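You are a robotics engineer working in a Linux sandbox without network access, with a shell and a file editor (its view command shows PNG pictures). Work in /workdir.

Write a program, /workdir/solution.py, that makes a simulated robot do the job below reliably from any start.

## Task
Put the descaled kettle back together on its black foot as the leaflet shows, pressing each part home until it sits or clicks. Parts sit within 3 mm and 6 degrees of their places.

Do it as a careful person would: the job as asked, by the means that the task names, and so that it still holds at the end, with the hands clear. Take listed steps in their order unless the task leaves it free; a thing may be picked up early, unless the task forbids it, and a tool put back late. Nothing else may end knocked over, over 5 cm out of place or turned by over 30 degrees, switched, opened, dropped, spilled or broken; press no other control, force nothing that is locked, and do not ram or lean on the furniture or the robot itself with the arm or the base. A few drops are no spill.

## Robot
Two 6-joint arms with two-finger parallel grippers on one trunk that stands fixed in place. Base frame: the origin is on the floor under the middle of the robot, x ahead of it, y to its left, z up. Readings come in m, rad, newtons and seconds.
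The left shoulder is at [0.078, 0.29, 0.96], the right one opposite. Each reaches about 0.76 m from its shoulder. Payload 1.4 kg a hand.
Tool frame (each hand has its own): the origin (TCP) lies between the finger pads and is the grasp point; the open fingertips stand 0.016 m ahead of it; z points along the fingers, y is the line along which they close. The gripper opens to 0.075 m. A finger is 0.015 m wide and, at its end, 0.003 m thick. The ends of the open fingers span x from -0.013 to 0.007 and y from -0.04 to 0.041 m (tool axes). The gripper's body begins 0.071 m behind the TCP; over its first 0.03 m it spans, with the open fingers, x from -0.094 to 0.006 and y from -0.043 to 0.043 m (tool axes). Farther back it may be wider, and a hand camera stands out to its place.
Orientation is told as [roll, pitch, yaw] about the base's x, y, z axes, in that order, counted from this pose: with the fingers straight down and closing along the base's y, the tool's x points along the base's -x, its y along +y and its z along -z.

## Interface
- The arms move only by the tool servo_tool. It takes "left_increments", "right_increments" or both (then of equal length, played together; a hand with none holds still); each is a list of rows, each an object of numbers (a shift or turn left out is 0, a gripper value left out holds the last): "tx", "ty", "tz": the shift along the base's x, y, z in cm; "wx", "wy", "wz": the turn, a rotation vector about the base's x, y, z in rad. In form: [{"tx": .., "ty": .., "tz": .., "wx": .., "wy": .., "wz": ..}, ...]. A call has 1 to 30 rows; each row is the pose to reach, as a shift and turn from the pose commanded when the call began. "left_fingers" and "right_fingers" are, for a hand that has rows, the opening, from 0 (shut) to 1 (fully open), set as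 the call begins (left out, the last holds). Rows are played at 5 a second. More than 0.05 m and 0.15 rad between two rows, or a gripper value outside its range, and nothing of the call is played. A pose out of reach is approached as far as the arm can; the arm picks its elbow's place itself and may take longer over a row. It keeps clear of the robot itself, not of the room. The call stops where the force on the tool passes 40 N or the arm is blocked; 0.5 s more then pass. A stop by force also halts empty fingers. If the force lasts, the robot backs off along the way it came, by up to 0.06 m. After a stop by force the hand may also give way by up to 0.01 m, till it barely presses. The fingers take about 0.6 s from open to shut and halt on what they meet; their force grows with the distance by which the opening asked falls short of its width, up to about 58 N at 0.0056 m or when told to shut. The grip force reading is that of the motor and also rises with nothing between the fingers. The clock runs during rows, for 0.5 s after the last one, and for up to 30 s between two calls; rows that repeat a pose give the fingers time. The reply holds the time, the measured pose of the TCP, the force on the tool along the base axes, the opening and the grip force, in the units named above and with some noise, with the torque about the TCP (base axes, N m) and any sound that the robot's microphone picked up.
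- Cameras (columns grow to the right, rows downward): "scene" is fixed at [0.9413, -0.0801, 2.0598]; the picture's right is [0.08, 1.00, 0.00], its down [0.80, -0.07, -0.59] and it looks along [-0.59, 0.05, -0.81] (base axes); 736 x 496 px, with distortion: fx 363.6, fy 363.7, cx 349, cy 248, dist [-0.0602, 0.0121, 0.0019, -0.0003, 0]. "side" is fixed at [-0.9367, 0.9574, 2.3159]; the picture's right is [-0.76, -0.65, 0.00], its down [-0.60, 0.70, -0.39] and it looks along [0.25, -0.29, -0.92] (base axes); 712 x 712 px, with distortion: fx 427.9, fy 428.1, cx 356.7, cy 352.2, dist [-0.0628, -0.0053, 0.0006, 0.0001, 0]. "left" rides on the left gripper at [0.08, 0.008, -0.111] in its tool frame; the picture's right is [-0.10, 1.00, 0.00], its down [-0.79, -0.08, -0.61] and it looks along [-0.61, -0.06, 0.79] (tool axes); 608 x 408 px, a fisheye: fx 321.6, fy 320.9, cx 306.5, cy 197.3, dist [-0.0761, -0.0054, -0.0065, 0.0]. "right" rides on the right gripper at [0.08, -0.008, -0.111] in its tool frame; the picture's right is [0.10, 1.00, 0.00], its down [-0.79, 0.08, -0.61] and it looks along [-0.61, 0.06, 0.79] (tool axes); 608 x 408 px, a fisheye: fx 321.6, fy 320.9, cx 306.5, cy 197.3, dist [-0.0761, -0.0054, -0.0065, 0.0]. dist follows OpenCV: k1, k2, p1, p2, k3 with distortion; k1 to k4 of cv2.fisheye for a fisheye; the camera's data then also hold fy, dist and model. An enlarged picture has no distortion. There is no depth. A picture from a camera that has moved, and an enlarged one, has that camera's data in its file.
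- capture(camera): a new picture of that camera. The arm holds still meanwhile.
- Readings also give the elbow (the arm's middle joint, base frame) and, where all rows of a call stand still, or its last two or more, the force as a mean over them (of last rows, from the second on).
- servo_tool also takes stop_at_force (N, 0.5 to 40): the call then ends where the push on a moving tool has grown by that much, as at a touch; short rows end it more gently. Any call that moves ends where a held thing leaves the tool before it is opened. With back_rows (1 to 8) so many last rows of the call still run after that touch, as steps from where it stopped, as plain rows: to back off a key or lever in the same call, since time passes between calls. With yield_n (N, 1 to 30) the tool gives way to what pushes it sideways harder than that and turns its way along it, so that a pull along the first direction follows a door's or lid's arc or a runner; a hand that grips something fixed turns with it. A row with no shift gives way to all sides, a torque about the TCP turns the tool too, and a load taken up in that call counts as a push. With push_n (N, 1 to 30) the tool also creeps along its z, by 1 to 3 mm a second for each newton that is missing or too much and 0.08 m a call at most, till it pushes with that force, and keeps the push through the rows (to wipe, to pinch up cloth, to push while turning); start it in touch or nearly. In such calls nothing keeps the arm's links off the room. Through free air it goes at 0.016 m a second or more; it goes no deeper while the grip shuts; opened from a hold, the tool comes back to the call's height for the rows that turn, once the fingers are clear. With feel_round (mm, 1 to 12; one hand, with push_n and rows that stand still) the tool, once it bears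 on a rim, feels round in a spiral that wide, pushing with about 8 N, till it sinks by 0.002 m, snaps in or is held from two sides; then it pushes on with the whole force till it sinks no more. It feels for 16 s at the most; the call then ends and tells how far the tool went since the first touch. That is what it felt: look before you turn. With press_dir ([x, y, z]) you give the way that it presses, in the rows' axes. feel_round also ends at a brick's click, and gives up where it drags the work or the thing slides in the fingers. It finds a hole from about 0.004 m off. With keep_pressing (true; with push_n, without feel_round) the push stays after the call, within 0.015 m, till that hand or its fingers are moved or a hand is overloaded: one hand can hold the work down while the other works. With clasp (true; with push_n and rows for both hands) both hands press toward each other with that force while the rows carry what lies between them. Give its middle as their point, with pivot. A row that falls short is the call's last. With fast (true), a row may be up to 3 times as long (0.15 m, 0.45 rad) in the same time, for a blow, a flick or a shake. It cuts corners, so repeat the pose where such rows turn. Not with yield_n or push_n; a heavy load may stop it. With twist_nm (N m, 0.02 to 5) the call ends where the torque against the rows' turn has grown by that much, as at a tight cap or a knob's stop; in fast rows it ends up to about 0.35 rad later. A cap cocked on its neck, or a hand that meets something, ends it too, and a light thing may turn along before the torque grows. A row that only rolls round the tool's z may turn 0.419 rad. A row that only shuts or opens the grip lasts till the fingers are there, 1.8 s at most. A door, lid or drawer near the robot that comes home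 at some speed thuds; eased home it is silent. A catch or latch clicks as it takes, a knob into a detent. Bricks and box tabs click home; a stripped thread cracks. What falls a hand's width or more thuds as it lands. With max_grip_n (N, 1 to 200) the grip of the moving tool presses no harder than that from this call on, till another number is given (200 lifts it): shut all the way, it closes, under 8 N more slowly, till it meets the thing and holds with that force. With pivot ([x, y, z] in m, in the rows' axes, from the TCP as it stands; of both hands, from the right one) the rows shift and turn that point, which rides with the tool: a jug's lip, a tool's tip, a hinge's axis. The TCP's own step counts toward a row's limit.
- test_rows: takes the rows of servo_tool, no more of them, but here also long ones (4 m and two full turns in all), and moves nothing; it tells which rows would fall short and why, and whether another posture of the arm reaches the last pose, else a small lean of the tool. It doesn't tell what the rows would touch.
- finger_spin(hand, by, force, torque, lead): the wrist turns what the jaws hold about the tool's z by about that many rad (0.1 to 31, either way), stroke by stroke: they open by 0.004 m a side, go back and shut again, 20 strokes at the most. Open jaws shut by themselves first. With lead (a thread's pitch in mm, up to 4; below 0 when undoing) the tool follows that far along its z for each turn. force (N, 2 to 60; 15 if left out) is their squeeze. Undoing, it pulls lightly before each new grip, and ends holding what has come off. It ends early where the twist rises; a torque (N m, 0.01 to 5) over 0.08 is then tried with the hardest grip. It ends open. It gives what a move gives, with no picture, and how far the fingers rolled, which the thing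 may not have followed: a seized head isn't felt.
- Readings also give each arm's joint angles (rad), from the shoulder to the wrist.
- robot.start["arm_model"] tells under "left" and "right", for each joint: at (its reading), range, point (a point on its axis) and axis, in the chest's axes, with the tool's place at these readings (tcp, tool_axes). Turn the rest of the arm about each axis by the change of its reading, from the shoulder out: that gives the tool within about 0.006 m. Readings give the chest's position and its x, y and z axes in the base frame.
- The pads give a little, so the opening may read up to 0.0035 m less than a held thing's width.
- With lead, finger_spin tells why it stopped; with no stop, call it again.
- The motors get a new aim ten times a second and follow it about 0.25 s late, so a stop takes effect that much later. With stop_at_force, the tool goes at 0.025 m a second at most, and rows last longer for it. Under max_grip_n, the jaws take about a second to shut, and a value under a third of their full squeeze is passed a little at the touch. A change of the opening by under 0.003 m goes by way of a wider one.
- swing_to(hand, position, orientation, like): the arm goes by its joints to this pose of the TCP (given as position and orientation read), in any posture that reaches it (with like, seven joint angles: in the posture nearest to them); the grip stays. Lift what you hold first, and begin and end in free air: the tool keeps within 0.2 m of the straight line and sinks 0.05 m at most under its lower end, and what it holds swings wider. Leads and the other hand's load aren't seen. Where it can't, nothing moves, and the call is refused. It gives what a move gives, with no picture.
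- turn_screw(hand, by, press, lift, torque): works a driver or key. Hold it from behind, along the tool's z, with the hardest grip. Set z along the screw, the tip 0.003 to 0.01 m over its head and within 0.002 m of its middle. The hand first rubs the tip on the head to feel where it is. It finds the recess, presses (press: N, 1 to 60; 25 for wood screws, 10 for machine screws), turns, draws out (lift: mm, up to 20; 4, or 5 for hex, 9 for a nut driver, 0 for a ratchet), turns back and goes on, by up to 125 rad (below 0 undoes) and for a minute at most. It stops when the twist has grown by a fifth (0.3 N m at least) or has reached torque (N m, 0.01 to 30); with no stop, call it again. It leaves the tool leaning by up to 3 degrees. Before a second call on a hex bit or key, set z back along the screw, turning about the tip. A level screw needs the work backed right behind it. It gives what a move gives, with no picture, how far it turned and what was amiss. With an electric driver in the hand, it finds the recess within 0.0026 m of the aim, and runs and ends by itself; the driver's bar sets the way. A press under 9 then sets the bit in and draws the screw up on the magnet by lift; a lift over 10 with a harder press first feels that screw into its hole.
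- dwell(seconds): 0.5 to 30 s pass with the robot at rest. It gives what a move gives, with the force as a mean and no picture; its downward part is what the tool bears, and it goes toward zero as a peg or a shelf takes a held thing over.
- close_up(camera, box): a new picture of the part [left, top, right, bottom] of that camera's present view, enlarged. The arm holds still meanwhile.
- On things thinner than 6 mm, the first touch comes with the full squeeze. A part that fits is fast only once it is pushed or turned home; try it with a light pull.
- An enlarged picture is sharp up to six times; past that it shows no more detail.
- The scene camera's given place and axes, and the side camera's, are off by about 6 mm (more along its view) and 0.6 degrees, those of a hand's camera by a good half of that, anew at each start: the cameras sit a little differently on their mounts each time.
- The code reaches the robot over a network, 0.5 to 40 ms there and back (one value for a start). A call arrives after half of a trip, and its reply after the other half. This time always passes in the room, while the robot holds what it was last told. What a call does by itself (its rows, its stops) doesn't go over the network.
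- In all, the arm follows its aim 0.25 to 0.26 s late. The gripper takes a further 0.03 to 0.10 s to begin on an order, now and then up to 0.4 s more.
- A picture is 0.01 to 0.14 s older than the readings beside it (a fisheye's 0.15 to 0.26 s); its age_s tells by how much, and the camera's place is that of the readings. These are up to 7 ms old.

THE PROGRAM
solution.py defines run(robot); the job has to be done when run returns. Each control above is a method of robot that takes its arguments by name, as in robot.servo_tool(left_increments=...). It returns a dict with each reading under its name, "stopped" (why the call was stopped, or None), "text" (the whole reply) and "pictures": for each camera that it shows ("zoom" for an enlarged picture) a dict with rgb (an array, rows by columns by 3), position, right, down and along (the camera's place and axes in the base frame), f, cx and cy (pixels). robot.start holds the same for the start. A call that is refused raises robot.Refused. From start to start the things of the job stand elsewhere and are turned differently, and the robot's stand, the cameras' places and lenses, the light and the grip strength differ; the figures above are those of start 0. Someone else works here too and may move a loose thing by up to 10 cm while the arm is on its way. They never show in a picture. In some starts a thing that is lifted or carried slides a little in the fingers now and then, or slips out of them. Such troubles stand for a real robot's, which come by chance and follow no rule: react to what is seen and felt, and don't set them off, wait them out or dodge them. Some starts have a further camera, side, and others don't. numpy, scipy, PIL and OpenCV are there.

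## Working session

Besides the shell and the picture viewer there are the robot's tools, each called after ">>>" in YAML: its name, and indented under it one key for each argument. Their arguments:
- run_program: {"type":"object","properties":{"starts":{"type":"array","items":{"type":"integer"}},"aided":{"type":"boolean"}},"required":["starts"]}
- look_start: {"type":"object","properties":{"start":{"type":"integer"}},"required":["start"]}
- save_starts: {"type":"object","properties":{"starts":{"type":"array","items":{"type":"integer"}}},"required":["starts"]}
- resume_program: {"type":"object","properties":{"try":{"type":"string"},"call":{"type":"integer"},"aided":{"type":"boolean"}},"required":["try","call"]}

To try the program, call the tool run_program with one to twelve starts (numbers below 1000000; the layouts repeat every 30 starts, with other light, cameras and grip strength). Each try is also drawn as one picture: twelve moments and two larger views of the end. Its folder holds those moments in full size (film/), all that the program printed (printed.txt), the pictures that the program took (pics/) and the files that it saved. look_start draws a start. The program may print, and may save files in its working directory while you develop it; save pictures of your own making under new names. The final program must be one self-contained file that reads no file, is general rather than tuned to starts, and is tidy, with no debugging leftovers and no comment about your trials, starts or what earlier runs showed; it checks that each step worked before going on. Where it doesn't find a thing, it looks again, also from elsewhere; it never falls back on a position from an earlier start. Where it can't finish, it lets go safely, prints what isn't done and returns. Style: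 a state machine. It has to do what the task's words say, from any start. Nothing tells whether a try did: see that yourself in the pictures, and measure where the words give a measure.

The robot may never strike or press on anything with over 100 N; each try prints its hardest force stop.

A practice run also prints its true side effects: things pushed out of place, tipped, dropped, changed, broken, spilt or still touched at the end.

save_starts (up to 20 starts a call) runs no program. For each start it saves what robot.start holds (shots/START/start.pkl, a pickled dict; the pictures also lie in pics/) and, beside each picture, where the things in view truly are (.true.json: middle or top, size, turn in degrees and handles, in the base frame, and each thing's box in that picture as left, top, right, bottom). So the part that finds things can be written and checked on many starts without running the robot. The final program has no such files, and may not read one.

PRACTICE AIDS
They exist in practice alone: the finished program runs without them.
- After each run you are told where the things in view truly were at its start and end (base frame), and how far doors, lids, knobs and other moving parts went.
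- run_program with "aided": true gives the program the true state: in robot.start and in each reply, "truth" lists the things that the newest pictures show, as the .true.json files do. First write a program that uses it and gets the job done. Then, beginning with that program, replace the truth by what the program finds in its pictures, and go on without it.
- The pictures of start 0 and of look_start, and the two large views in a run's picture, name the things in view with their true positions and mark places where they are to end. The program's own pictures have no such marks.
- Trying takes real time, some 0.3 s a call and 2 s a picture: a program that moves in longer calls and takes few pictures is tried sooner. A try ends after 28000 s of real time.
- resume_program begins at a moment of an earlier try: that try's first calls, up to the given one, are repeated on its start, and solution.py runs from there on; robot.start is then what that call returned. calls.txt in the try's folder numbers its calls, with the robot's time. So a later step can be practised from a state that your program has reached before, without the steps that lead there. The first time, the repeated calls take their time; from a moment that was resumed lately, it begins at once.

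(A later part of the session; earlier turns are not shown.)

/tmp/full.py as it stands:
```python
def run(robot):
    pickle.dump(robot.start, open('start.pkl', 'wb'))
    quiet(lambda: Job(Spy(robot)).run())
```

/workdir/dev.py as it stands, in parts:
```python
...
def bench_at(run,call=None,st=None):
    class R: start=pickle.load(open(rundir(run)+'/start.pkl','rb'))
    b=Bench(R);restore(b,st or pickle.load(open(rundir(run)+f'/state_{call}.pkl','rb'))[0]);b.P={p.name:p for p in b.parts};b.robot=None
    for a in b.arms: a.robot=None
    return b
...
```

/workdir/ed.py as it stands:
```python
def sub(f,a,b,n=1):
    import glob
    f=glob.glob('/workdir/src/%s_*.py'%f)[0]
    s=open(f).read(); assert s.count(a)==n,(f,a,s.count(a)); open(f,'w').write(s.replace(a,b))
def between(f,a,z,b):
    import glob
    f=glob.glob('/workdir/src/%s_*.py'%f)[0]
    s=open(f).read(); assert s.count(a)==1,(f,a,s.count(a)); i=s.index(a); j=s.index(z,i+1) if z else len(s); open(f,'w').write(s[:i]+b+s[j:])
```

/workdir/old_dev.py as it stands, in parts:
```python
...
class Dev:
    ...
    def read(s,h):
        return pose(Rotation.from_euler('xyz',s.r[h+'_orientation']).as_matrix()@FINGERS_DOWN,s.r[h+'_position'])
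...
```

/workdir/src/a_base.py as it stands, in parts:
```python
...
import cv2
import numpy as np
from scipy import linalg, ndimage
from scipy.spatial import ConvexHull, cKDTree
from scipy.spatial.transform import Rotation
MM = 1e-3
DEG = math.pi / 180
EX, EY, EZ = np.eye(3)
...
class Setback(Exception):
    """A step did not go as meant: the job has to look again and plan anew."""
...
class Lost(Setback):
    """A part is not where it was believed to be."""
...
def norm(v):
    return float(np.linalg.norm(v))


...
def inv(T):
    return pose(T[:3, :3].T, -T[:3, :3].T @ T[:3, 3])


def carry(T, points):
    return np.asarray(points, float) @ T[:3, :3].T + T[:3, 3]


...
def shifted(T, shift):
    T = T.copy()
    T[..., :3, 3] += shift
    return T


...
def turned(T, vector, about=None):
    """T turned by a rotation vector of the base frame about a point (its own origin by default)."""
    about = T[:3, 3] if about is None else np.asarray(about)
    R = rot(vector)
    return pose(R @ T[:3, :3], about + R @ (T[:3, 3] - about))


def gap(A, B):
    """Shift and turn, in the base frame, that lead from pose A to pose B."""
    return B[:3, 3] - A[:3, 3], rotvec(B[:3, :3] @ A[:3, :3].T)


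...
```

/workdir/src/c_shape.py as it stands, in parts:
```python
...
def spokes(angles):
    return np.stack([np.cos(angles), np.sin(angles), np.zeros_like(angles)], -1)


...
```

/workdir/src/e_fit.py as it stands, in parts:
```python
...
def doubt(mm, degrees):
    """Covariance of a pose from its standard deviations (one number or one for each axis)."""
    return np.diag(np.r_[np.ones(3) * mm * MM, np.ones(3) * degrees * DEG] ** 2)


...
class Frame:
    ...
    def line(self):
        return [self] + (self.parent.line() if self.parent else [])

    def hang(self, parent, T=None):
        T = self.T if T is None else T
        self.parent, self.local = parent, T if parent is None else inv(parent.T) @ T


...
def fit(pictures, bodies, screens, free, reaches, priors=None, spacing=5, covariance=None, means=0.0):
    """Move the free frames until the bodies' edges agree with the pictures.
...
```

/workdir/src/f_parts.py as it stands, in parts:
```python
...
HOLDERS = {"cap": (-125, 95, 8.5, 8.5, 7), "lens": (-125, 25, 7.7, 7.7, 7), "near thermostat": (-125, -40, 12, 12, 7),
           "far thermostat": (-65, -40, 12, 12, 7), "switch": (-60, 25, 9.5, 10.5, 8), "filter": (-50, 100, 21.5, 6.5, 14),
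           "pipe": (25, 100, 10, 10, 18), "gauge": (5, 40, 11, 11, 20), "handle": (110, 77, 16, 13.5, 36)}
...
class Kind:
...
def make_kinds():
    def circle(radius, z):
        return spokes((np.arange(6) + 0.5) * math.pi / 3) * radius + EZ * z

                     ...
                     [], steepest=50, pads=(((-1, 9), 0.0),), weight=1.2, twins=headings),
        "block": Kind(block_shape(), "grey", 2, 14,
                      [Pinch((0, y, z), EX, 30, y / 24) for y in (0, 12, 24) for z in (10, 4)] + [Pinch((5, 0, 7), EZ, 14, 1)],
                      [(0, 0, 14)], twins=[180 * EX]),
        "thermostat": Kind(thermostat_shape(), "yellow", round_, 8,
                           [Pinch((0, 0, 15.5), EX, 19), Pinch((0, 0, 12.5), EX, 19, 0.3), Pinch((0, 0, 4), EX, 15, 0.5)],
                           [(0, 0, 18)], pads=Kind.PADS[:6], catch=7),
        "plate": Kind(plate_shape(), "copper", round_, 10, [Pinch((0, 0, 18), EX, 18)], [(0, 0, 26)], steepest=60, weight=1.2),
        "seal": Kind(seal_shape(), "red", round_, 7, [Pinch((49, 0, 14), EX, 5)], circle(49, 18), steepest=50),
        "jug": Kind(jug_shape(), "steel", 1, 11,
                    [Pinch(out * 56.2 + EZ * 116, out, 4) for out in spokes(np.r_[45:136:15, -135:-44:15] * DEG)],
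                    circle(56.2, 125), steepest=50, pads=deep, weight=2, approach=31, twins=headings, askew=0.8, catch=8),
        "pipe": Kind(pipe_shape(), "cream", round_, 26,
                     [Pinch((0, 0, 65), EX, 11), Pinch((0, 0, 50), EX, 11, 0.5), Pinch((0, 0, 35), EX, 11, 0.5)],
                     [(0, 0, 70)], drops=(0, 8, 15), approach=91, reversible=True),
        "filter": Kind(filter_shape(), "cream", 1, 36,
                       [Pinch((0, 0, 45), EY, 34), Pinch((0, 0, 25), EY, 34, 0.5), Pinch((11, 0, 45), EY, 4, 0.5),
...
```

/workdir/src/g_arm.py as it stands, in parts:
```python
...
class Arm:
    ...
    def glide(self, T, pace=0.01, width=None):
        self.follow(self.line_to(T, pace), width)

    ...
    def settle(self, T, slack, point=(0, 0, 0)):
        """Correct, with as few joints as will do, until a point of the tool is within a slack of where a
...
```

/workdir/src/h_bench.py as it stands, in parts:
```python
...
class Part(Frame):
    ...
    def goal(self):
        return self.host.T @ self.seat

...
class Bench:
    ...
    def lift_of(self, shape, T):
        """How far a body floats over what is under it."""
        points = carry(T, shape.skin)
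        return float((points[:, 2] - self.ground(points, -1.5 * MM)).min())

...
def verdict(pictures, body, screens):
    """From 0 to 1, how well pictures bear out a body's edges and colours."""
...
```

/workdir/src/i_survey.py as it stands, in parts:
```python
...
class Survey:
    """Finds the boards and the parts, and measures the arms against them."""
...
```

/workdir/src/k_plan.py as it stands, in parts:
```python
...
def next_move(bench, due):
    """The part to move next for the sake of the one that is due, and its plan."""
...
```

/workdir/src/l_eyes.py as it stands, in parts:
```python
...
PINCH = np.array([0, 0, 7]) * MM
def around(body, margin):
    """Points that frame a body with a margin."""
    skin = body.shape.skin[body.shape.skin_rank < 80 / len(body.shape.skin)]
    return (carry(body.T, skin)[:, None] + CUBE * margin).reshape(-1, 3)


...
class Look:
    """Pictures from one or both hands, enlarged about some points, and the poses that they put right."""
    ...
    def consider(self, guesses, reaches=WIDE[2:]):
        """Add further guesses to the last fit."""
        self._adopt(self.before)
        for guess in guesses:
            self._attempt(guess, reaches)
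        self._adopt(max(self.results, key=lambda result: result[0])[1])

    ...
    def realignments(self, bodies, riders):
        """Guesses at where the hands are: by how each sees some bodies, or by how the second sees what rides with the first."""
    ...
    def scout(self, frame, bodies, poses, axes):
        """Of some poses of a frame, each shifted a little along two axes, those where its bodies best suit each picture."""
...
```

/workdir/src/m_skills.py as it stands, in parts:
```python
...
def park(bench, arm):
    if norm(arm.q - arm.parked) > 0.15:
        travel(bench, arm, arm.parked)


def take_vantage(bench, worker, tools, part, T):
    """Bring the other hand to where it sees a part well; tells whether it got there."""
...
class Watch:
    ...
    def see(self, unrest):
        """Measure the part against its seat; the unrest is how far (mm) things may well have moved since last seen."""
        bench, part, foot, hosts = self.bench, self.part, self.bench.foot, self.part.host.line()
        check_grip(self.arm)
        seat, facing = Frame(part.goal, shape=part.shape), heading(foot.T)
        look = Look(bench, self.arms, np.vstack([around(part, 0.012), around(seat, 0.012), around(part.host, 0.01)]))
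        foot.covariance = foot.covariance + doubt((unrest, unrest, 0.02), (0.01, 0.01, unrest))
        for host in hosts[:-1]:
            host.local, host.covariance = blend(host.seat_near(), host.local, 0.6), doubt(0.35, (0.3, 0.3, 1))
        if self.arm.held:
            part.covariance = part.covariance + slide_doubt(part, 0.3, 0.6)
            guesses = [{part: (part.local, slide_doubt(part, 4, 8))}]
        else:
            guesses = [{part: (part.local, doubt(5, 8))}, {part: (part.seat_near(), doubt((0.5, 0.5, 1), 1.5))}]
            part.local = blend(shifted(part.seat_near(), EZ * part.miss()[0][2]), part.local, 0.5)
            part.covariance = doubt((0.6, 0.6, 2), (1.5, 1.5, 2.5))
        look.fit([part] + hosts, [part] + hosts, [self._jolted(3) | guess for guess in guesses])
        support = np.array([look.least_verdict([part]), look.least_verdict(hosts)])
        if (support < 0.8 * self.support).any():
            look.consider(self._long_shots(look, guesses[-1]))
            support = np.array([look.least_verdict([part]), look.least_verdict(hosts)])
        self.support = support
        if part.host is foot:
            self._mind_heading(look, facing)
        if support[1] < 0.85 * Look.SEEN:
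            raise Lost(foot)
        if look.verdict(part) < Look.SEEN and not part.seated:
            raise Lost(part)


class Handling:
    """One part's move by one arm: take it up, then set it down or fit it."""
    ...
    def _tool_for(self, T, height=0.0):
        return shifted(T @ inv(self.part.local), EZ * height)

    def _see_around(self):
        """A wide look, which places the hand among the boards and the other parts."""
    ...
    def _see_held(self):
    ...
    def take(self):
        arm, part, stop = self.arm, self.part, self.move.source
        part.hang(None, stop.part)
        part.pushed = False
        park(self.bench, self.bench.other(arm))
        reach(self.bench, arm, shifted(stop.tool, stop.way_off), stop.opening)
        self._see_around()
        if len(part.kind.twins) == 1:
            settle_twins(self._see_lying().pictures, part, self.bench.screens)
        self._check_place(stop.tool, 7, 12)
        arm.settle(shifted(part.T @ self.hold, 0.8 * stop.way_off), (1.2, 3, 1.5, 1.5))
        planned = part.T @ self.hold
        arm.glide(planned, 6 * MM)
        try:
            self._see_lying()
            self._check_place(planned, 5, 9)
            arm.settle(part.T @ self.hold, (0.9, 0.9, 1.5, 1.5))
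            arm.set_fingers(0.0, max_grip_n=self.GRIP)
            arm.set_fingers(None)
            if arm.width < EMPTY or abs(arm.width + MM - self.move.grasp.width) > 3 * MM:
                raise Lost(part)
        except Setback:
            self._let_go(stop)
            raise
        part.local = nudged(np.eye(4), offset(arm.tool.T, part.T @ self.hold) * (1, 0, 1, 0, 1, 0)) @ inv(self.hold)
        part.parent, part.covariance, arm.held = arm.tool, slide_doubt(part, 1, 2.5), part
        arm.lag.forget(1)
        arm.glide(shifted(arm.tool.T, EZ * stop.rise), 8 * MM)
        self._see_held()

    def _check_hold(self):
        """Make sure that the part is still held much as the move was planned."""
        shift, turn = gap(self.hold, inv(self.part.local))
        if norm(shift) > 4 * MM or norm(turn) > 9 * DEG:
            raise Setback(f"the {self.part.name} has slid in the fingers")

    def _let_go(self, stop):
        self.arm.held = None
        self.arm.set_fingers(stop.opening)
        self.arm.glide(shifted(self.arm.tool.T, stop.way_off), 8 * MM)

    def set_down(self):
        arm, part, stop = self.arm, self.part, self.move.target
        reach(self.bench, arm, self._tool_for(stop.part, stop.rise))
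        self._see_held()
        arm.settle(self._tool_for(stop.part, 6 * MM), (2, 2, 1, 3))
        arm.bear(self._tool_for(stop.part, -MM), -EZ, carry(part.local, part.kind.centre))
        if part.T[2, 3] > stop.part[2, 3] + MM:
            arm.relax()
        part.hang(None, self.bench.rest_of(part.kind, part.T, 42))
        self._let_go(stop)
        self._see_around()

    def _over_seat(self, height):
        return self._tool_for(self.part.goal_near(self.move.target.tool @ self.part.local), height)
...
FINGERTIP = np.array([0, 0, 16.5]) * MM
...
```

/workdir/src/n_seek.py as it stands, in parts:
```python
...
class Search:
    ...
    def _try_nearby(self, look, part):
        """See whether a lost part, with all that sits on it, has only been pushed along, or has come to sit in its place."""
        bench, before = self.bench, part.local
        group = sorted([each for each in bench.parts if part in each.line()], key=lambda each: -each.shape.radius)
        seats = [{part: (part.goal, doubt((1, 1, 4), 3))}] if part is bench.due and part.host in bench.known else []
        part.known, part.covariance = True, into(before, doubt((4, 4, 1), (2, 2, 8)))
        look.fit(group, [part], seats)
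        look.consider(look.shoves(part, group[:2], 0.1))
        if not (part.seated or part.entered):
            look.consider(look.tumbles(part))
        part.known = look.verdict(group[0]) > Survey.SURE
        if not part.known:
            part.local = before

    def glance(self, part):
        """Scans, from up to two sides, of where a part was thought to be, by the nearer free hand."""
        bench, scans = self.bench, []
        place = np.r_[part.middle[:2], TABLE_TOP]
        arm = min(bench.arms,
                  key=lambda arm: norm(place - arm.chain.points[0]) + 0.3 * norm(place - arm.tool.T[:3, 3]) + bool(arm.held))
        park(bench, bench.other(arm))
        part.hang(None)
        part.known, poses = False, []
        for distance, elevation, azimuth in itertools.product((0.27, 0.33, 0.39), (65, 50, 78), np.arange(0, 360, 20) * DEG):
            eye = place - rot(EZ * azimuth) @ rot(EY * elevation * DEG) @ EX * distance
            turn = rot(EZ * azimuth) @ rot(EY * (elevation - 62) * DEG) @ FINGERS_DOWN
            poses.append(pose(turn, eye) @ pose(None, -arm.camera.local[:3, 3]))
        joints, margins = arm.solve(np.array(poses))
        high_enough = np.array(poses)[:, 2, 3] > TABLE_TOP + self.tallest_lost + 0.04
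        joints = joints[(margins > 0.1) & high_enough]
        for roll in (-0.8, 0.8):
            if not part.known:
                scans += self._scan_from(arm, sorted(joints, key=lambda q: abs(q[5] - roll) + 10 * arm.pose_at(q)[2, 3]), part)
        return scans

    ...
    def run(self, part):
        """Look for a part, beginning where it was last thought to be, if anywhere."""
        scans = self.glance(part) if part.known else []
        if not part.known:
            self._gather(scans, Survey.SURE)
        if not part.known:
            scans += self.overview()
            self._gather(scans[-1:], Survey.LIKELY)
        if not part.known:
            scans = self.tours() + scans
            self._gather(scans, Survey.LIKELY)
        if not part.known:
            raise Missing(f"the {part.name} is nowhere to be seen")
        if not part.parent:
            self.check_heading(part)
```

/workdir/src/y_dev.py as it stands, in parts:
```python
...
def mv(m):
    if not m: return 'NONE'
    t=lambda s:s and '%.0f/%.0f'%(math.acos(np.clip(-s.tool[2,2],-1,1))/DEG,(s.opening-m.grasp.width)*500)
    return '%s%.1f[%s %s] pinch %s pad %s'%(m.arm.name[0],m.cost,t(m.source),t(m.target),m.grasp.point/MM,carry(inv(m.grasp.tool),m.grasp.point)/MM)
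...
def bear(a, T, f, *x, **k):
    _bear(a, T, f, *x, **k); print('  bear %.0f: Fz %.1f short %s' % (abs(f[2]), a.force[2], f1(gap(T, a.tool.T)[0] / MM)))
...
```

```bash
cd /workdir && grep -n -A4 '^def inv' src/a_base.py && PYTHONPATH=.:/tmp python3 - <<'E'
from ed import *
import re
s=open('src/a_base.py').read()
s2=re.sub(r'def inv\(T\):\n(?:    .*\n)+\n\n','',s);assert s2!=s
s2=s2.replace('import numpy as np\n','import numpy as np\nfrom numpy.linalg import inv\n');open('src/a_base.py','w').write(s2)
sub('f','circle(49, 18), steepest=50),','circle(49, 18), steepest=50,\n                     reversible=True),')
sub('n','''        """See whether a lost part, with all that sits on it, has only been pushed along, or has come to sit in its place."""
''','''        """See whether a lost part, with all that sits on it, has only been pushed along or tipped over."""
''')
sub('n','''        seats = [{part: (part.goal, doubt((1, 1, 4), 3))}] if part is bench.due and part.host in bench.known else []
''','')
sub('n','look.fit(group, [part], seats)','look.fit(group, [part])')
sub('n','''    def glance(self, part):
''','''    def _seen_on_seat(self, arm, part):
        """Whether a hand sees a part in its seat, or askew on the seat's rim."""
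        bench, other, hosts = self.bench, self.bench.other(arm), part.host.line()
        part.hang(part.host, part.goal)
        park(bench, other)
        if not take_vantage(bench, other, [other.tool.T], part, part.T):
            return False
        look = Look(bench, [arm], np.vstack([around(part, 0.025), around(part.host, 0.01)]))
        look.fit(hosts, [bench.foot], look.realignments(hosts, []))
        part.covariance = doubt((1, 1, 3), 2)
        look.fit([part] + hosts, [part])
        tilts = [np.zeros(3)] + [way * tilt * DEG for tilt in (8, 18) for way in spokes(np.arange(6) * math.pi / 3)]
        poses = [turned(shifted(part.goal, EZ * share * part.kind.entry), tilt) for share in (0, 0.5, 1) for tilt in tilts]
        look.consider({part: (local, doubt(3, 6))} for local in look.scout(part, [part], poses, np.array([EX, EY])))
        return look.verdict(part) > (Survey.LIKELY if part.entered else Survey.SURE)

    def _try_seat(self, part):
        """See whether the part that is due has come down on its own place."""
        bench, before, known = self.bench, part.T, part.known
        if part is not bench.due or part.host not in bench.known:
            return False
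        part.known = True
        if any(self._seen_on_seat(arm, part) for arm in bench.arms):
            return True
        part.hang(None, before)
        part.known = known
        return False

    def glance(self, part):
''')
sub('n','''        scans = self.glance(part) if part.known else []
''','''        if part.host and norm((part.middle - part.goal[:3, 3])[:2]) < 0.07 and self._try_seat(part):
            return
        scans = self.glance(part) if part.known else []
''')
sub('n','''        if not part.known:
            raise Missing''','''        if not (part.known or self._try_seat(part)):
            raise Missing''')
sub('m','''        arm.glide(shifted(arm.tool.T, EZ * stop.rise), 8 * MM)
        self._see_held()

''','''        arm.glide(shifted(arm.tool.T, EZ * stop.rise), 8 * MM)
        self._see_held()
        if self._has_slid and self._bite < 4.5 * MM and part.kind.name not in HOLDERS:
            self._put_back(stop)
            raise Setback(f"the {part.name} has slid to the fingers' very ends")
        self._check_hold()

    @property
    def _has_slid(self):
        shift, turn = gap(self.hold, inv(self.part.local))
        return norm(shift) > 4 * MM or norm(turn) > 9 * DEG

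    @property
    def _bite(self):
        """How deep the held part lies between the fingers."""
        skin = carry(self.part.local, self.part.shape.skin)
        between = (np.abs(skin[:, :2]) < (4 * MM, self.arm.width / 2 + 2 * MM)).all(1)
        return (FINGERTIP[2] - skin[between, 2]).max(initial=0)

    def _put_back(self, stop):
        arm, part = self.arm, self.part
        arm.bear(shifted(arm.tool.T, -EZ * self.bench.lift_of(part.shape, part.T)), np.zeros(3), PINCH)
        part.hang(None)
        self._let_go(stop)
        self._see_around()

''')
sub('m','''        shift, turn = gap(self.hold, inv(self.part.local))
        if norm(shift) > 4 * MM or norm(turn) > 9 * DEG:
''','''        if self._has_slid:
''')
sub('m','''            raise Lost(part)
        self._check_hold()

    def _check_place''','''            raise Lost(part)

    def _check_place''')
sub('m','''        self._see_held()
        arm.settle(self._tool_for(stop.part, 6 * MM)''','''        self._see_held()
        self._check_hold()
        arm.settle(self._tool_for(stop.part, 6 * MM)''')
sub('m','''    def _put_back(self, stop):
        arm, part = self.arm, self.part
        arm.bear(shifted(arm.tool.T, -EZ * self.bench.lift_of(part.shape, part.T)), np.zeros(3), PINCH)
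''','''    def _put_back(self, stop):
        arm, part = self.arm, self.part
        lift = self.bench.lift_of(part.shape, part.T) - self.bench.lift_of(part.shape, stop.part)
        arm.bear(shifted(arm.tool.T, -EZ * lift), np.zeros(3), PINCH)
''')
E
sed -n '/^def job_from/,/^def quiet/p' src/y_dev.py; ls runs/034_start94/state_8[2-5]* runs/034_start96/state_8[5-9]*; python3 - <<'E'
exec(open('/workdir/dev.py').read())
b=bench_at('034_start92',307);p,pl=next_move(b,b.due);print(p.name,mv(pl.move),pl.final)
import re
for run in sorted(os.listdir('runs')):
    if run[:3] not in ('032','033','034','029','028'): continue
    L=[l for l in open(f'runs/{run}/log.txt') if l.startswith('!!')]
    for i,l in enumerate(L):
        if 'has slid' in l and '< take' in l:
            n=int(l.split()[1])
            try: b=bench_at(run,n)
            except Exception as e: continue
            a=[a for a in b.arms if a.held][0];h=Handling.__new__(Handling);h.arm,h.part=a,a.held
            nx=L[i+1] if i+1<len(L) and L[i+1].split()[1].isdigit() and int(L[i+1].split()[1])<n+25 else ''
            print(run[1:3]+run[9:],a.held.name,'%.1f'%(h._bite/MM),'LEFT' if 'left the tool' in nx else nx[7:50].strip())
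E
```

```text
84:def inv(T):
85-    return pose(T[:3, :3].T, -T[:3, :3].T @ T[:3, 3])
86-
87-
88-def carry(T, points):
def job_from(robot, run, call):
    b, more = resume(robot, run, call); j = Job.__new__(Job); B = Bench.__new__; Bench_ = globals()['Bench']
    globals()['Bench'] = lambda r: b; j.__init__(b.robot); globals()['Bench'] = Bench_
    j.surveyor.scene.local = more['scene']; j.surveyed = True
    return j
def quiet(f):
runs/034_start94/state_822.pkl
runs/034_start94/state_836.pkl
runs/034_start94/state_837.pkl
runs/034_start94/state_849.pkl
runs/034_start96/state_851.pkl
runs/034_start96/state_859.pkl
runs/034_start96/state_86.pkl
runs/034_start96/state_873.pkl
runs/034_start96/state_874.pkl
runs/034_start96/state_882.pkl
seal ring l1.0[1/7 0/4] True
2818 rocker cap 7.4 the rocker cap has slid in the fingers < pu
2832 pilot lens 12.6 
2836 pilot lens 11.0 the pilot lens has slid in the fingers < se
2935 first thermostat 13.4 the first thermostat has slid in the finger
2941 second thermostat 12.8 
2941 pilot lens 0.0 the pilot lens has slid in the fingers < s
3260 water gauge 21.3 
3260 rocker cap 8.5 
3260 pilot lens 16.9 the pilot lens is not where it was thought
3262 first thermostat 8.2 the first thermostat has slid in the finger
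3263 limescale filter 16.6 
3265 handle 36.2 the handle is not where it was thought to
3265 rocker cap 13.5 
3269 jug 29.5 
3373 second thermostat 12.2 
3492 seal ring 3.3 
3494 lid 2.7 LEFT
3495 second thermostat 13.5 the second thermostat has slid in the finge
3495 switch block 0.0 LEFT
3496 lid 0.0 LEFT
3497 lid 7.2 
```

```bash
cd /workdir && ls && wc -l src/*.py && cat mk.sh mkfinal.sh full.py && cat src/y_dev.py
```

```text
__pycache__
bak
bias.py
camtruth.pkl
camtruth.py
dev.py
dims.json
ed.py
exp1.py
fin.py
fiterr.py
full.py
gp.py
land.py
land2.py
lg.sh
lib.py
mk.sh
mkfinal.sh
mount.py
old_dev.py
part.py
pics
plan.py
plan.sh
pmodels.py
pops.py
refit.py
refit2.py
runs
seq.py
seqs.py
sfm.py
shots
smoke.py
snaps.py
solution.py
src
st.py
start0
surv.py
tools.py
tr.py
v.py
views.pkl
w.py
wr.py
wv.py
   208 src/a_base.py
    54 src/b_camera.py
   229 src/c_shape.py
    55 src/d_paint.py
   307 src/e_fit.py
   323 src/f_parts.py
   319 src/g_arm.py
   323 src/h_bench.py
   234 src/i_survey.py
   121 src/j_room.py
   288 src/k_plan.py
   182 src/l_eyes.py
   522 src/m_skills.py
   170 src/n_seek.py
   187 src/o_job.py
     4 src/x_run.py
   145 src/y_dev.py
  3671 total
cd /workdir; cat src/[a-w]_*.py src/y_dev.py ${1:-/tmp/e.py} > solution.py; python3 -m py_compile solution.py
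cd /workdir; cat src/[a-x]_*.py > solution.py; python3 -m py_compile solution.py
def run(robot):
    pickle.dump(robot.start, open('start.pkl', 'wb')); LIMIT[0] = 2700
    quiet(lambda: Job(Spy(robot)).run())


# ---- dev only
import resource, pickle, os, sys, time, glob, traceback
np.set_printoptions(precision=2, suppress=True, linewidth=200)
class Spy:
    def __init__(s, r, n=0): s.r = r; s.n = n; s.start = r.start; s.Refused = r.Refused; s.t = 0; s.truth = {}
    def __getattr__(s, k):
        def f(**kw):
            s.n += 1
            o = getattr(s.r, k)(**kw)
            s.t = o.get('time_s', s.t)
            if s.t > LIMIT[0]: raise TimeoutError
            for t in o.get('truth') or []: s.truth[t['name']] = t
            if k != 'servo_tool' and 'heard' in o['text']: print('   [%d] %s (%s)' % (s.n, re.findall('heard.*', o['text'])[0], k))
            if k == 'servo_tool':
                extra = [l for l in o['text'].split('\n') if not l.startswith(('left_', 'right_', 'time_s', 'chest', 'truth')) and 'allow a turn' not in l]
                extra = ' | '.join(extra)
                if extra not in SEEN or o['stopped'] or 'heard' in extra or 'reach' in extra: print('   [%d] %s' % (s.n, extra[:300]))
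                SEEN.add(extra)
            return o
        return f
SEEN = set(); LIMIT = [1e9]
def frames_of(b):
    F = {'rack': b.boards[0], 'board': b.boards[1]}
    F.update({p.name: p for p in b.parts})
    for a in b.arms: F.update({a.name + k: f for k, f in dict(flange=a.flange, tool=a.tool, camera=a.camera, f0=a.fingers[0], f1=a.fingers[1]).items()})
    return F
PLAIN = (int, float, bool, str, np.ndarray, np.floating, np.bool_, type(None), Counter)
def state_of(b):
    F = frames_of(b); N = {id(f): k for k, f in F.items()}
    S = {k: ({x: v for x, v in vars(f).items() if isinstance(v, PLAIN) and x not in ('seat', 'parent', 'shape', 'host')}, N.get(id(f.parent))) for k, f in F.items()}
    A = [({x: v for x, v in vars(a).items() if isinstance(v, PLAIN) and x != 'held'}, {k: v for k, v in a.reply.items() if k != 'pictures'}, a.held and a.held.name) for a in b.arms]
    for x, a in zip(A, b.arms): x[0]['_lag'] = vars(a.lag)
    return pickle.loads(pickle.dumps((S, A, dict(site=b.site, spurned={p.name: p.spurned for p in b.parts}))))
def restore(b, st):
    F = frames_of(b)
    for k, (v, par) in st[0].items(): vars(F[k]).update(v); F[k].parent = F.get(par)
    if len(st) > 2:
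        b.site = st[2]['site']
        for p in b.parts: p.spurned = st[2]['spurned'][p.name]
    for a, (v, r, h) in zip(b.arms, st[1]): vars(a).update(v); a.reply = r; a.held = F.get(h); vars(a.lag).update(v.get('_lag', {}))
def save(b, tag, **more):
    print('== %s  call %d  t %.0f cpu %.0f MB %d' % (tag, b.robot.n, b.robot.t, time.process_time(), resource.getrusage(0).ru_maxrss / 1024), flush=True)
    pickle.dump((state_of(b), more), open('state_%d.pkl' % b.robot.n, 'wb'))
def resume(robot, run, call):
    spy = Spy(robot, call); spy.start = pickle.load(open('/workdir/runs/%s/start.pkl' % run, 'rb'))
    pickle.dump(spy.start, open('start.pkl', 'wb'))
    b = Bench(spy); st, more = pickle.load(open('/workdir/runs/%s/state_%d.pkl' % (run, call), 'rb')); restore(b, st)
    return b, more
def fresh(robot):
    pickle.dump(robot.start, open('start.pkl', 'wb'))
    return Bench(Spy(robot))
_look = Look.__init__; _fit = Look.consider
def look_init(s, bench, arms, *a, **k):
    _look(s, bench, arms, *a, **k); s.n = bench.robot.n; s.names = [x.name for x in arms]; s.state0 = state_of(bench); dump(s, [])
def dump(s, bodies):
    pics = [(n, cv2.imencode('.jpg', p.levels[0], [1, 95, cv2.IMWRITE_JPEG_SAMPLING_FACTOR, cv2.IMWRITE_JPEG_SAMPLING_FACTOR_444])[1], vars(p.lens)) for n, p in zip(s.names, s.pictures)]
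    pickle.dump(dict(pics=pics, before=s.state0, after=state_of(s.bench), bodies=[getattr(b, 'name', 'rack') for b in bodies], truth=s.bench.robot.truth), open('look_%04d.pkl' % s.n, 'wb'))
def look_fit(s, *a, **k):
    bodies = s.bodies; p = bodies[0]; T0 = s.before.get(p, [p.local])[0]
    r = _fit(s, *a, **k); dump(s, bodies); sh, tu = gap(T0, p.local)
    text = '  look %d g%d/%d %s %s' % (s.n, np.argmax([x[0] for x in s.results]), len(s.results), ' '.join('%.2f' % s.verdict(b) for b in bodies[:4]), 'held' if p.parent is not None and p.parent.shape is None else 'free')
    text += ' d %s %s' % (f1(sh / MM), f1(tu / DEG))
    if len(bodies) > 1 and getattr(p, 'host', None) is bodies[1] and s.bench.rack not in bodies: text += ' MISS %s %s' % (f1(p.miss()[0] / MM), f1(p.miss()[1] / DEG))
    print(text, 'slop', ' '.join(f1(t.local[:3, 3] / MM) for t in s.tools), 'F', [x for x in s.bench.arms if x.name == s.names[0]][0].force[2], flush=True)
    return r
def f1(v): return '[' + ' '.join('%.1f' % x for x in v) + ']'
Look.__init__ = look_init; Look.consider = look_fit

def mv(m):
    if not m: return 'NONE'
    t=lambda s:s and '%.0f/%.0f'%(math.acos(np.clip(-s.tool[2,2],-1,1))/DEG,(s.opening-m.grasp.width)*500)
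    return '%s%.1f[%s %s] pinch %s pad %s'%(m.arm.name[0],m.cost,t(m.source),t(m.target),m.grasp.point/MM,carry(inv(m.grasp.tool),m.grasp.point)/MM)
_hinit = Handling.__init__
def hinit(h, b, p, m):
    print(p.name, mv(m), 'from', p.T[:3, 3], 'to', m.target.part[:3, 3], 'rise %.0f' % (m.target.rise / MM), 'call', b.robot.n, flush=True); _hinit(h, b, p, m)
Handling.__init__ = hinit
VERBOSE = [0]
_follow = Arm.follow
def follow(a, path, *x, **k):
    q0 = a.q; _follow(a, path, *x, **k); T = a.pose_at(path[-1])
    if VERBOSE[0]: print('    move', a.name[0], ''.join(str(j + 1) for j in range(6) if abs(path[-1][j] - q0[j]) > 1e-5).ljust(6), f1(gap(T, a.flange.T)[0] / MM), '%.1f' % (norm(gap(T, a.flange.T)[1]) / DEG), 'Fz', a.force[2], *(a.lag.values.T * 1e3).round(0).astype(int))
Arm.follow = follow
_sf = Arm.set_fingers
def sf(a, w, **k):
    _sf(a, w, **k)
    if w is None: print('  grip %.1f force %.0f' % (a.width / MM, a.reply[a.name + '_grasp_force']))
Arm.set_fingers = sf

_bear = Arm.bear
def bear(a, T, f, *x, **k):
    _bear(a, T, f, *x, **k); print('  bear %.0f: Fz %.1f short %s' % (abs(f[2]), a.force[2], f1(gap(T, a.tool.T)[0] / MM)))
Arm.bear = bear
_sway = Arm.sway
def sway(a, T, *x):
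    _sway(a, T, *x); print('  rub: Fz %.1f short %s' % (a.force[2], f1(gap(T, a.tool.T)[0] / MM)))
Arm.sway = sway

def _wrap_state(name):
    f = getattr(Job, name)
    def g(j):
        if name in ('choose', 'put_in', 'press', 'mend', 'recover', 'inspect'): save(j.bench, name.upper() + ' ' + (j.bench.due.name if j.bench.due else ''), scene=j.surveyor.scene.local)
        try: return f(j)
        except (Setback, ValueError, IndexError, cv2.error) as e:
            print('!!', j.bench.robot.n, e, '<', ' '.join(x.name for x in traceback.extract_tb(e.__traceback__)[1:]), flush=True); raise
    setattr(Job, name, g)
for _s in State:
    if _s is not State.END: _wrap_state(_s.name.lower())
_search = Survey.search
def search(sv, part, scans, *a):
    r = _search(sv, part, scans, *a)
    if sv.bench.site is not None or r[0] < .52: print('  search', part.name, len(scans), '%.2f' % r[0], r[1] is not None and (r[1][:3, 3], r[1][2, :3]), 'call', sv.bench.robot.n)
    return r
Survey.search = search
def job_from(robot, run, call):
    b, more = resume(robot, run, call); j = Job.__new__(Job); B = Bench.__new__; Bench_ = globals()['Bench']
    globals()['Bench'] = lambda r: b; j.__init__(b.robot); globals()['Bench'] = Bench_
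    j.surveyor.scene.local = more['scene']; j.surveyed = True
    return j
def quiet(f):
    out = sys.stdout; sys.stdout = open('log.txt', 'w', buffering=1)
    try: f()
    except TimeoutError: print('TIME')
    except Exception: print('!! CRASH', traceback.format_exc()[-700:])
    finally:
        sys.stdout = out; L = open('log.txt').read().split('\n')
        print('\n'.join([l[:150] for l in L if l.startswith('!!')][:14] + L[-2:]))

_verdict = verdict
def check_table(s, _f=Search.check_table):
    o = []
    def v(pics, p, sc): x = _verdict(pics, p, sc); o.append('%s %.0f/%.0f' % (p.kind.name[:4], 100 * x, 100 * p.last_sight[1])); return x
    globals()['verdict'] = v
    try: _f(s)
    finally: globals()['verdict'] = _verdict; print('  table', ' '.join(o))
Search.check_table = check_table
def start_number(robot):
    for f in glob.glob('/workdir/shots/*/start.pkl'):
        if np.allclose(pickle.load(open(f, 'rb'))['pictures']['scene']['position'], robot.start['pictures']['scene']['position'], atol=1e-3): return int(f.split('/')[-2])
def only(job, names):
    b = job.bench; keep = [p for p in b.parts if p.kind.name in names.split()]
    b.parts = keep + [p for p in b.parts if p not in keep]
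    Bench.due = property(lambda s: next((p for p in keep if not p.seated), None))
    job.inspected = True
```

```bash
cd /workdir && cat src/n_seek.py src/o_job.py src/x_run.py
```

```text
# ------------------------------------------------------ looking for lost parts

class Search:
    """Looks for parts that are not where they were: close by, then over the whole table, then from many sides."""

    def __init__(self, survey):
        self.survey, self.bench = survey, survey.bench

    def _scan_from(self, arm, postures, lost=None):
        """A scan from the first of some postures that the arm can get to."""
        bench = self.bench
        room = Room(bench, arm)
        for q in postures:
            corners = room.clearance(q, ROUGH_HAND, 0.03) > 0.02 and route_to(bench, arm, q, WIDEST)
            if corners:
                arm.sweep(corners)
                arm.set_fingers(WIDEST)
                look = Look(bench, [arm])
                look.fit(bench.fixtures, [])
                if lost:
                    self._try_nearby(look, lost)
                return [Scan(bench, still(look.pictures[0], arm.hand))]
        return []

    def _try_nearby(self, look, part):
        """See whether a lost part, with all that sits on it, has only been pushed along or tipped over."""
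        bench, before = self.bench, part.local
        group = sorted([each for each in bench.parts if part in each.line()], key=lambda each: -each.shape.radius)
        part.known, part.covariance = True, into(before, doubt((4, 4, 1), (2, 2, 8)))
        look.fit(group, [part])
        look.consider(look.shoves(part, group[:2], 0.1))
        if not (part.seated or part.entered):
            look.consider(look.tumbles(part))
        part.known = look.verdict(group[0]) > Survey.SURE
        if not part.known:
            part.local = before

    def _seen_on_seat(self, arm, part):
        """Whether a hand sees a part in its seat, or askew on the seat's rim."""
        bench, other, hosts = self.bench, self.bench.other(arm), part.host.line()
        part.hang(part.host, part.goal)
        park(bench, other)
        if not take_vantage(bench, other, [other.tool.T], part, part.T):
            return False
        look = Look(bench, [arm], np.vstack([around(part, 0.025), around(part.host, 0.01)]))
        look.fit(hosts, [bench.foot], look.realignments(hosts, []))
        part.covariance = doubt((1, 1, 3), 2)
        look.fit([part] + hosts, [part])
        tilts = [np.zeros(3)] + [way * tilt * DEG for tilt in (8, 18) for way in spokes(np.arange(6) * math.pi / 3)]
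        poses = [turned(shifted(part.goal, EZ * share * part.kind.entry), tilt) for share in (0, 0.5, 1) for tilt in tilts]
        look.consider({part: (local, doubt(3, 6))} for local in look.scout(part, [part], poses, np.array([EX, EY])))
        return look.verdict(part) > (Survey.LIKELY if part.entered else Survey.SURE)

    def _try_seat(self, part):
        """See whether the part that is due has come down on its own place."""
        bench, before, known = self.bench, part.T, part.known
        if part is not bench.due or part.host not in bench.known:
            return False
        part.known = True
        if any(self._seen_on_seat(arm, part) for arm in bench.arms):
            return True
        part.hang(None, before)
        part.known = known
        return False

    def glance(self, part):
        """Scans, from up to two sides, of where a part was thought to be, by the nearer free hand."""
        bench, scans = self.bench, []
        place = np.r_[part.middle[:2], TABLE_TOP]
        arm = min(bench.arms,
                  key=lambda arm: norm(place - arm.chain.points[0]) + 0.3 * norm(place - arm.tool.T[:3, 3]) + bool(arm.held))
        park(bench, bench.other(arm))
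        part.hang(None)
        part.known, poses = False, []
        for distance, elevation, azimuth in itertools.product((0.27, 0.33, 0.39), (65, 50, 78), np.arange(0, 360, 20) * DEG):
            eye = place - rot(EZ * azimuth) @ rot(EY * elevation * DEG) @ EX * distance
            turn = rot(EZ * azimuth) @ rot(EY * (elevation - 62) * DEG) @ FINGERS_DOWN
            poses.append(pose(turn, eye) @ pose(None, -arm.camera.local[:3, 3]))
        joints, margins = arm.solve(np.array(poses))
        high_enough = np.array(poses)[:, 2, 3] > TABLE_TOP + self.tallest_lost + 0.04
        joints = joints[(margins > 0.1) & high_enough]
        for roll in (-0.8, 0.8):
            if not part.known:
                scans += self._scan_from(arm, sorted(joints, key=lambda q: abs(q[5] - roll) + 10 * arm.pose_at(q)[2, 3]), part)
        return scans

    @property
    def tallest_lost(self):
        lost = [part for part in self.bench.parts if part not in self.bench.known]
        return max([part.shape.skin[:, 2].max() + (part.T[2, 3] - TABLE_TOP) * part.seated for part in lost], default=0.0)

    def overview(self):
        """A scan from the fixed camera, which also shows what else has been moved."""
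        bench = self.bench
        for arm in bench.arms:
            park(bench, arm)
        picture = self.survey.overview()
        for part in [part for part in bench.known if not part.parent]:
            if colour_score(picture, part, bench.fixtures)[1] > 0.7 and verdict([picture], part, bench.fixtures) < 0.1:
                part.known = False
        return [Scan(bench, picture)]

    def check_table(self):
        """Make sure that the fixed camera still shows each loose part as it did before, where no arm hides it."""
        bench, picture = self.bench, self.survey.overview(0.5)
        picture.shade = SHADE
        centres, radii = map(np.concatenate, zip(*[arm.balls(arm.q, ROUGH_HAND) for arm in bench.arms]))
        for part in bench.lying:
            apart = np.linalg.norm(np.cross(centres - part.middle, unit(picture.eye - part.middle)), axis=1) - radii
            if not part.seated and apart.min() > part.shape.radius and colour_score(picture, part, bench.fixtures)[1] > 0.85:
                (place, before), now = part.last_sight, verdict([picture], part, bench.fixtures)
                part.last_sight = part.middle, now
                if now < 0.5 * (before if norm(place - part.middle) < 4 * MM else min(before, 0.5)) - 0.08:
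                    raise Lost(part)

    def check_heading(self, part):
        """Have the fixed camera tell which way a nearly round part faces, as a hand's view may miss what shows it."""
        if len(part.kind.twins) > 1:
            for arm in self.bench.arms:
                park(self.bench, arm)
            settle_twins([self.survey.overview(0.8)], part, self.bench.fixtures)

    def tours(self):
        scans = []
        for arm in [arm for arm in self.bench.arms if not arm.held]:
            for x, y, z, *angles in Survey.TOUR:
                lowest = max(z, TABLE_TOP + self.tallest_lost + 0.05)
                scans += self._scan_from(arm, [arm.posture(x, y, lowest + more, *angles) for more in (0, 0.04, 0.08)])
            park(self.bench, arm)
        return scans

    def _find_kettle(self, scans):
        """Look for the foot with all that sits on it."""
        bench, foot, pictures = self.bench, self.bench.foot, [scan.picture for scan in scans]
        group = [part for part in bench.parts if foot in part.line()]
        mark = max(group, key=lambda part: part.shape.radius)
        raised, best = inv(foot.T) @ mark.T, (Survey.LIKELY, foot.local, False)
        rest = shifted(mark.kind.rests[0], EZ * raised[2, 3])
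        for _, T in [found for scan in scans for found in scan.find(mark.kind, [rest], 4)]:
            T = T @ inv(raised)
            foot.local, foot.covariance = upright(*T[:2, 3], bench.ground(T[:3, 3]), heading(T)), doubt((8, 8, 1), (1, 1, 8))
            fit(pictures, group, bench.fixtures + group, [foot], (8, 5, 3, 2, 1))
            best = max(best, (verdict(pictures, mark, bench.fixtures + group), foot.local, True), key=lambda result: result[0])
        _, foot.local, foot.known = best

    def _gather(self, scans, needed):
        if scans and not self.bench.foot.known and self.bench.foot.seated:
            self._find_kettle(scans)
        if scans and (self.bench.foot.known or not self.bench.foot.seated):
            self.survey.gather(scans, needed, 4, every_rest=True)

    def run(self, part):
        """Look for a part, beginning where it was last thought to be, if anywhere."""
        if part.host and norm((part.middle - part.goal[:3, 3])[:2]) < 0.07 and self._try_seat(part):
            return
        scans = self.glance(part) if part.known else []
        if not part.known:
            self._gather(scans, Survey.SURE)
        if not part.known:
            scans += self.overview()
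            self._gather(scans[-1:], Survey.LIKELY)
        if not part.known:
            scans = self.tours() + scans
            self._gather(scans, Survey.LIKELY)
        if not (part.known or self._try_seat(part)):
            raise Missing(f"the {part.name} is nowhere to be seen")
        if not part.parent:
            self.check_heading(part)


# --------------------------------------------------------------------- job

class State(Enum):
    SURVEY = auto()
    CHOOSE = auto()
    TAKE = auto()
    SET_DOWN = auto()
    PUT_IN = auto()
    PRESS = auto()
    MEND = auto()
    NUDGE = auto()
    RECOVER = auto()
    SEEK = auto()
    INSPECT = auto()
    FINISH = auto()
    END = auto()


class Job:
    """The state machine. Each state is the method of its name, and returns the next one."""

    # How many setbacks, and how many moves in all, one step of the leaflet may take.
    MOST_SETBACKS, MOST_MOVES = 14, 36
    # How far from its seat a part may be in height, sideways and in degrees.
    HOME = (2.5 * MM, 2.5 * MM, 5)
    OUTER = "foot jug gauge handle switch cap lens lid knob".split()

    def __init__(self, robot):
        # A fit or a plan that has nothing to go by fails with one of the last three.
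        self.troubles = (Setback, robot.Refused, ValueError, IndexError, cv2.error)
        self.bench = Bench(robot)
        self.surveyor = Survey(self.bench)
        self.setbacks, self.moves, self.mended = Counter(), Counter(), Counter()
        self.handling = self.watch = self.trouble = self.lost = None
        self.final = self.surveyed = self.inspected = False

    def run(self, state=State.SURVEY):
        while state is not State.END:
            try:
                state = getattr(self, state.name.lower())()
            except self.troubles as trouble:
                print(f"Setback: {trouble}.")
                self.trouble = trouble
                if state in (State.TAKE, State.SET_DOWN, State.PUT_IN):
                    self.handling.part.spurned += [self.handling.hold] * (3 if isinstance(trouble, Awkward) else 1)
                self.setbacks[self.bench.due] += 5 if isinstance(trouble, Missing) else 1
                state = State.RECOVER if self.setbacks[self.bench.due] < self.MOST_SETBACKS else State.FINISH

    def survey(self):
        self.surveyor.run()
        self.surveyed = True
        return State.CHOOSE

    def choose(self):
        bench, due = self.bench, self.bench.due
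        if bench.open_catches() > 0 and not any(arm.held for arm in bench.arms):
            return State.MEND
        self.mended.clear()
        bench.catches_given_up = max(0, bench.catches_given_up + min(bench.open_catches(due if due and due.entered else None), 0))
        if due is None:
            return State.FINISH if self.inspected else State.INSPECT
        self.moves[due] += 1
        if self.moves[due] > self.MOST_MOVES:
            return State.FINISH
        if not (due.known and bench.foot.known):
            return State.SEEK
        if bench.site is None:
            bench.site = choose_site(bench)
        if due.entered and not bench.holder(due):
            self.watch = None
            return State.PRESS
        if not any(arm.held for arm in bench.arms):
            Search(self.surveyor).check_table()
        part, plan = next_move(bench, due)
        if not plan.move and bench.holder(part):
            raise Lost(part)
        if not plan.move:
            return State.NUDGE
        self.handling, self.final = Handling(bench, part, plan.move), plan.final
        return State.TAKE

    def take(self):
        if not self.handling.arm.held:
            self.handling.take()
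        return State.PUT_IN if self.final and self.bench.due.host else State.SET_DOWN

    def set_down(self):
        self.handling.set_down()
        if self.final:
            Search(self.surveyor).check_heading(self.bench.foot)
            shift, turn = gap(self.bench.site, self.bench.foot.T)
            self.bench.foot.seated = norm(shift) < 7 * MM and norm(turn) < 4 * DEG
        return State.CHOOSE

    def put_in(self):
        self.handling.bring()
        self.handling.put_in()
        self.watch = self.handling.watch
        return State.PRESS

    def press(self):
        bench, part = self.bench, self.bench.due
        part.hang(part.host)
        Pressing(bench, part, self.watch).run()
        if not part.within(*self.HOME):
            raise Setback(f"the {part.name} does not go home")
        part.seated = True
        return State.CHOOSE

    def mend(self):
        """Press the parts whose catch may have given way, one after the other, beginning under the last one put in."""
        bench = self.bench
        seated = [part for part in bench.parts[::-1] if part.seated]
        suspects = [part for part in seated[0].line()[1:] + seated if part.kind.catch and not bench.buried(part)]
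        suspect = min(suspects, key=lambda part: self.mended[part], default=None)
        if suspect and self.mended[suspect] < 2:
            self.mended[suspect] += 1
            Pressing(bench, suspect).run(2 * self.mended[suspect])
        else:
            bench.catches_given_up += bench.open_catches()
        return State.CHOOSE

    def nudge(self):
        self.lost = self.bench.due
        nudge(self.bench, self.lost)
        return State.SEEK

    def recover(self):
        bench = self.bench
        if not self.surveyed:
            return State.SURVEY
        if isinstance(self.trouble, Lost):
            self.lost = self.trouble.part
        if isinstance(self.trouble, Crowded):
            bench.elbow_room += 0.012
        for arm in bench.arms:
            if arm.held:
                arm.set_fingers(0.0)
            if arm.held and arm.width < EMPTY:
                self.lost, arm.held = arm.held, None
                self.lost.hang(None, shifted(self.lost.T, -EZ * bench.lift_of(self.lost.shape, self.lost.T)))
        for arm in bench.arms:
            if not arm.held:
                park(bench, arm)
        return State.SEEK if self.lost else State.CHOOSE

    def seek(self):
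        bench = self.bench
        part, self.lost = self.lost or (bench.due if bench.foot.known else bench.foot), None
        if bench.holder(part):
            unload(bench, bench.holder(part))
        Search(self.surveyor).run(part)
        return State.CHOOSE

    def inspect(self):
        """Look at the finished kettle from two sides; what does not sit any more is due again."""
        bench = self.bench
        self.inspected = True
        outer = [part for part in bench.parts if part.kind.name in self.OUTER]
        for arm, sights in zip(bench.arms, ("switch", "gauge")):
            park(bench, bench.other(arm))
            part = next(part for part in outer if part.kind.name == sights)
            take_vantage(bench, bench.other(arm), [bench.other(arm).tool.T], part, part.T)
            look = Look(bench, [arm], bench.kettle_at(bench.site))
            for part in outer:
                part.covariance = part.covariance + doubt(1, 1)
            look.fit(outer, outer)
            for part in outer[1:]:
                if colour_score(look.pictures[0], part, bench.screens)[1] > 0.4:
                    part.seated &= look.verdict(part) > Look.SEEN and part.within(*self.HOME)
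        return State.CHOOSE

    def finish(self):
        bench = self.bench
        for arm in sorted(bench.arms * 2, key=lambda arm: bool(arm.held)):
            try:
                if arm.held:
                    unload(bench, arm)
                park(bench, arm)
            except self.troubles as trouble:
                print(f"Setback: {trouble}.")
        left = [part.name for part in bench.parts if not part.seated]
        left += ["a catch that does not click"] * (bench.open_catches() + bench.catches_given_up > 0)
        print(f"Not done: {', '.join(left)}." if left else "The kettle is together.")
        return State.END


def run(robot):
    Job(robot).run()
```

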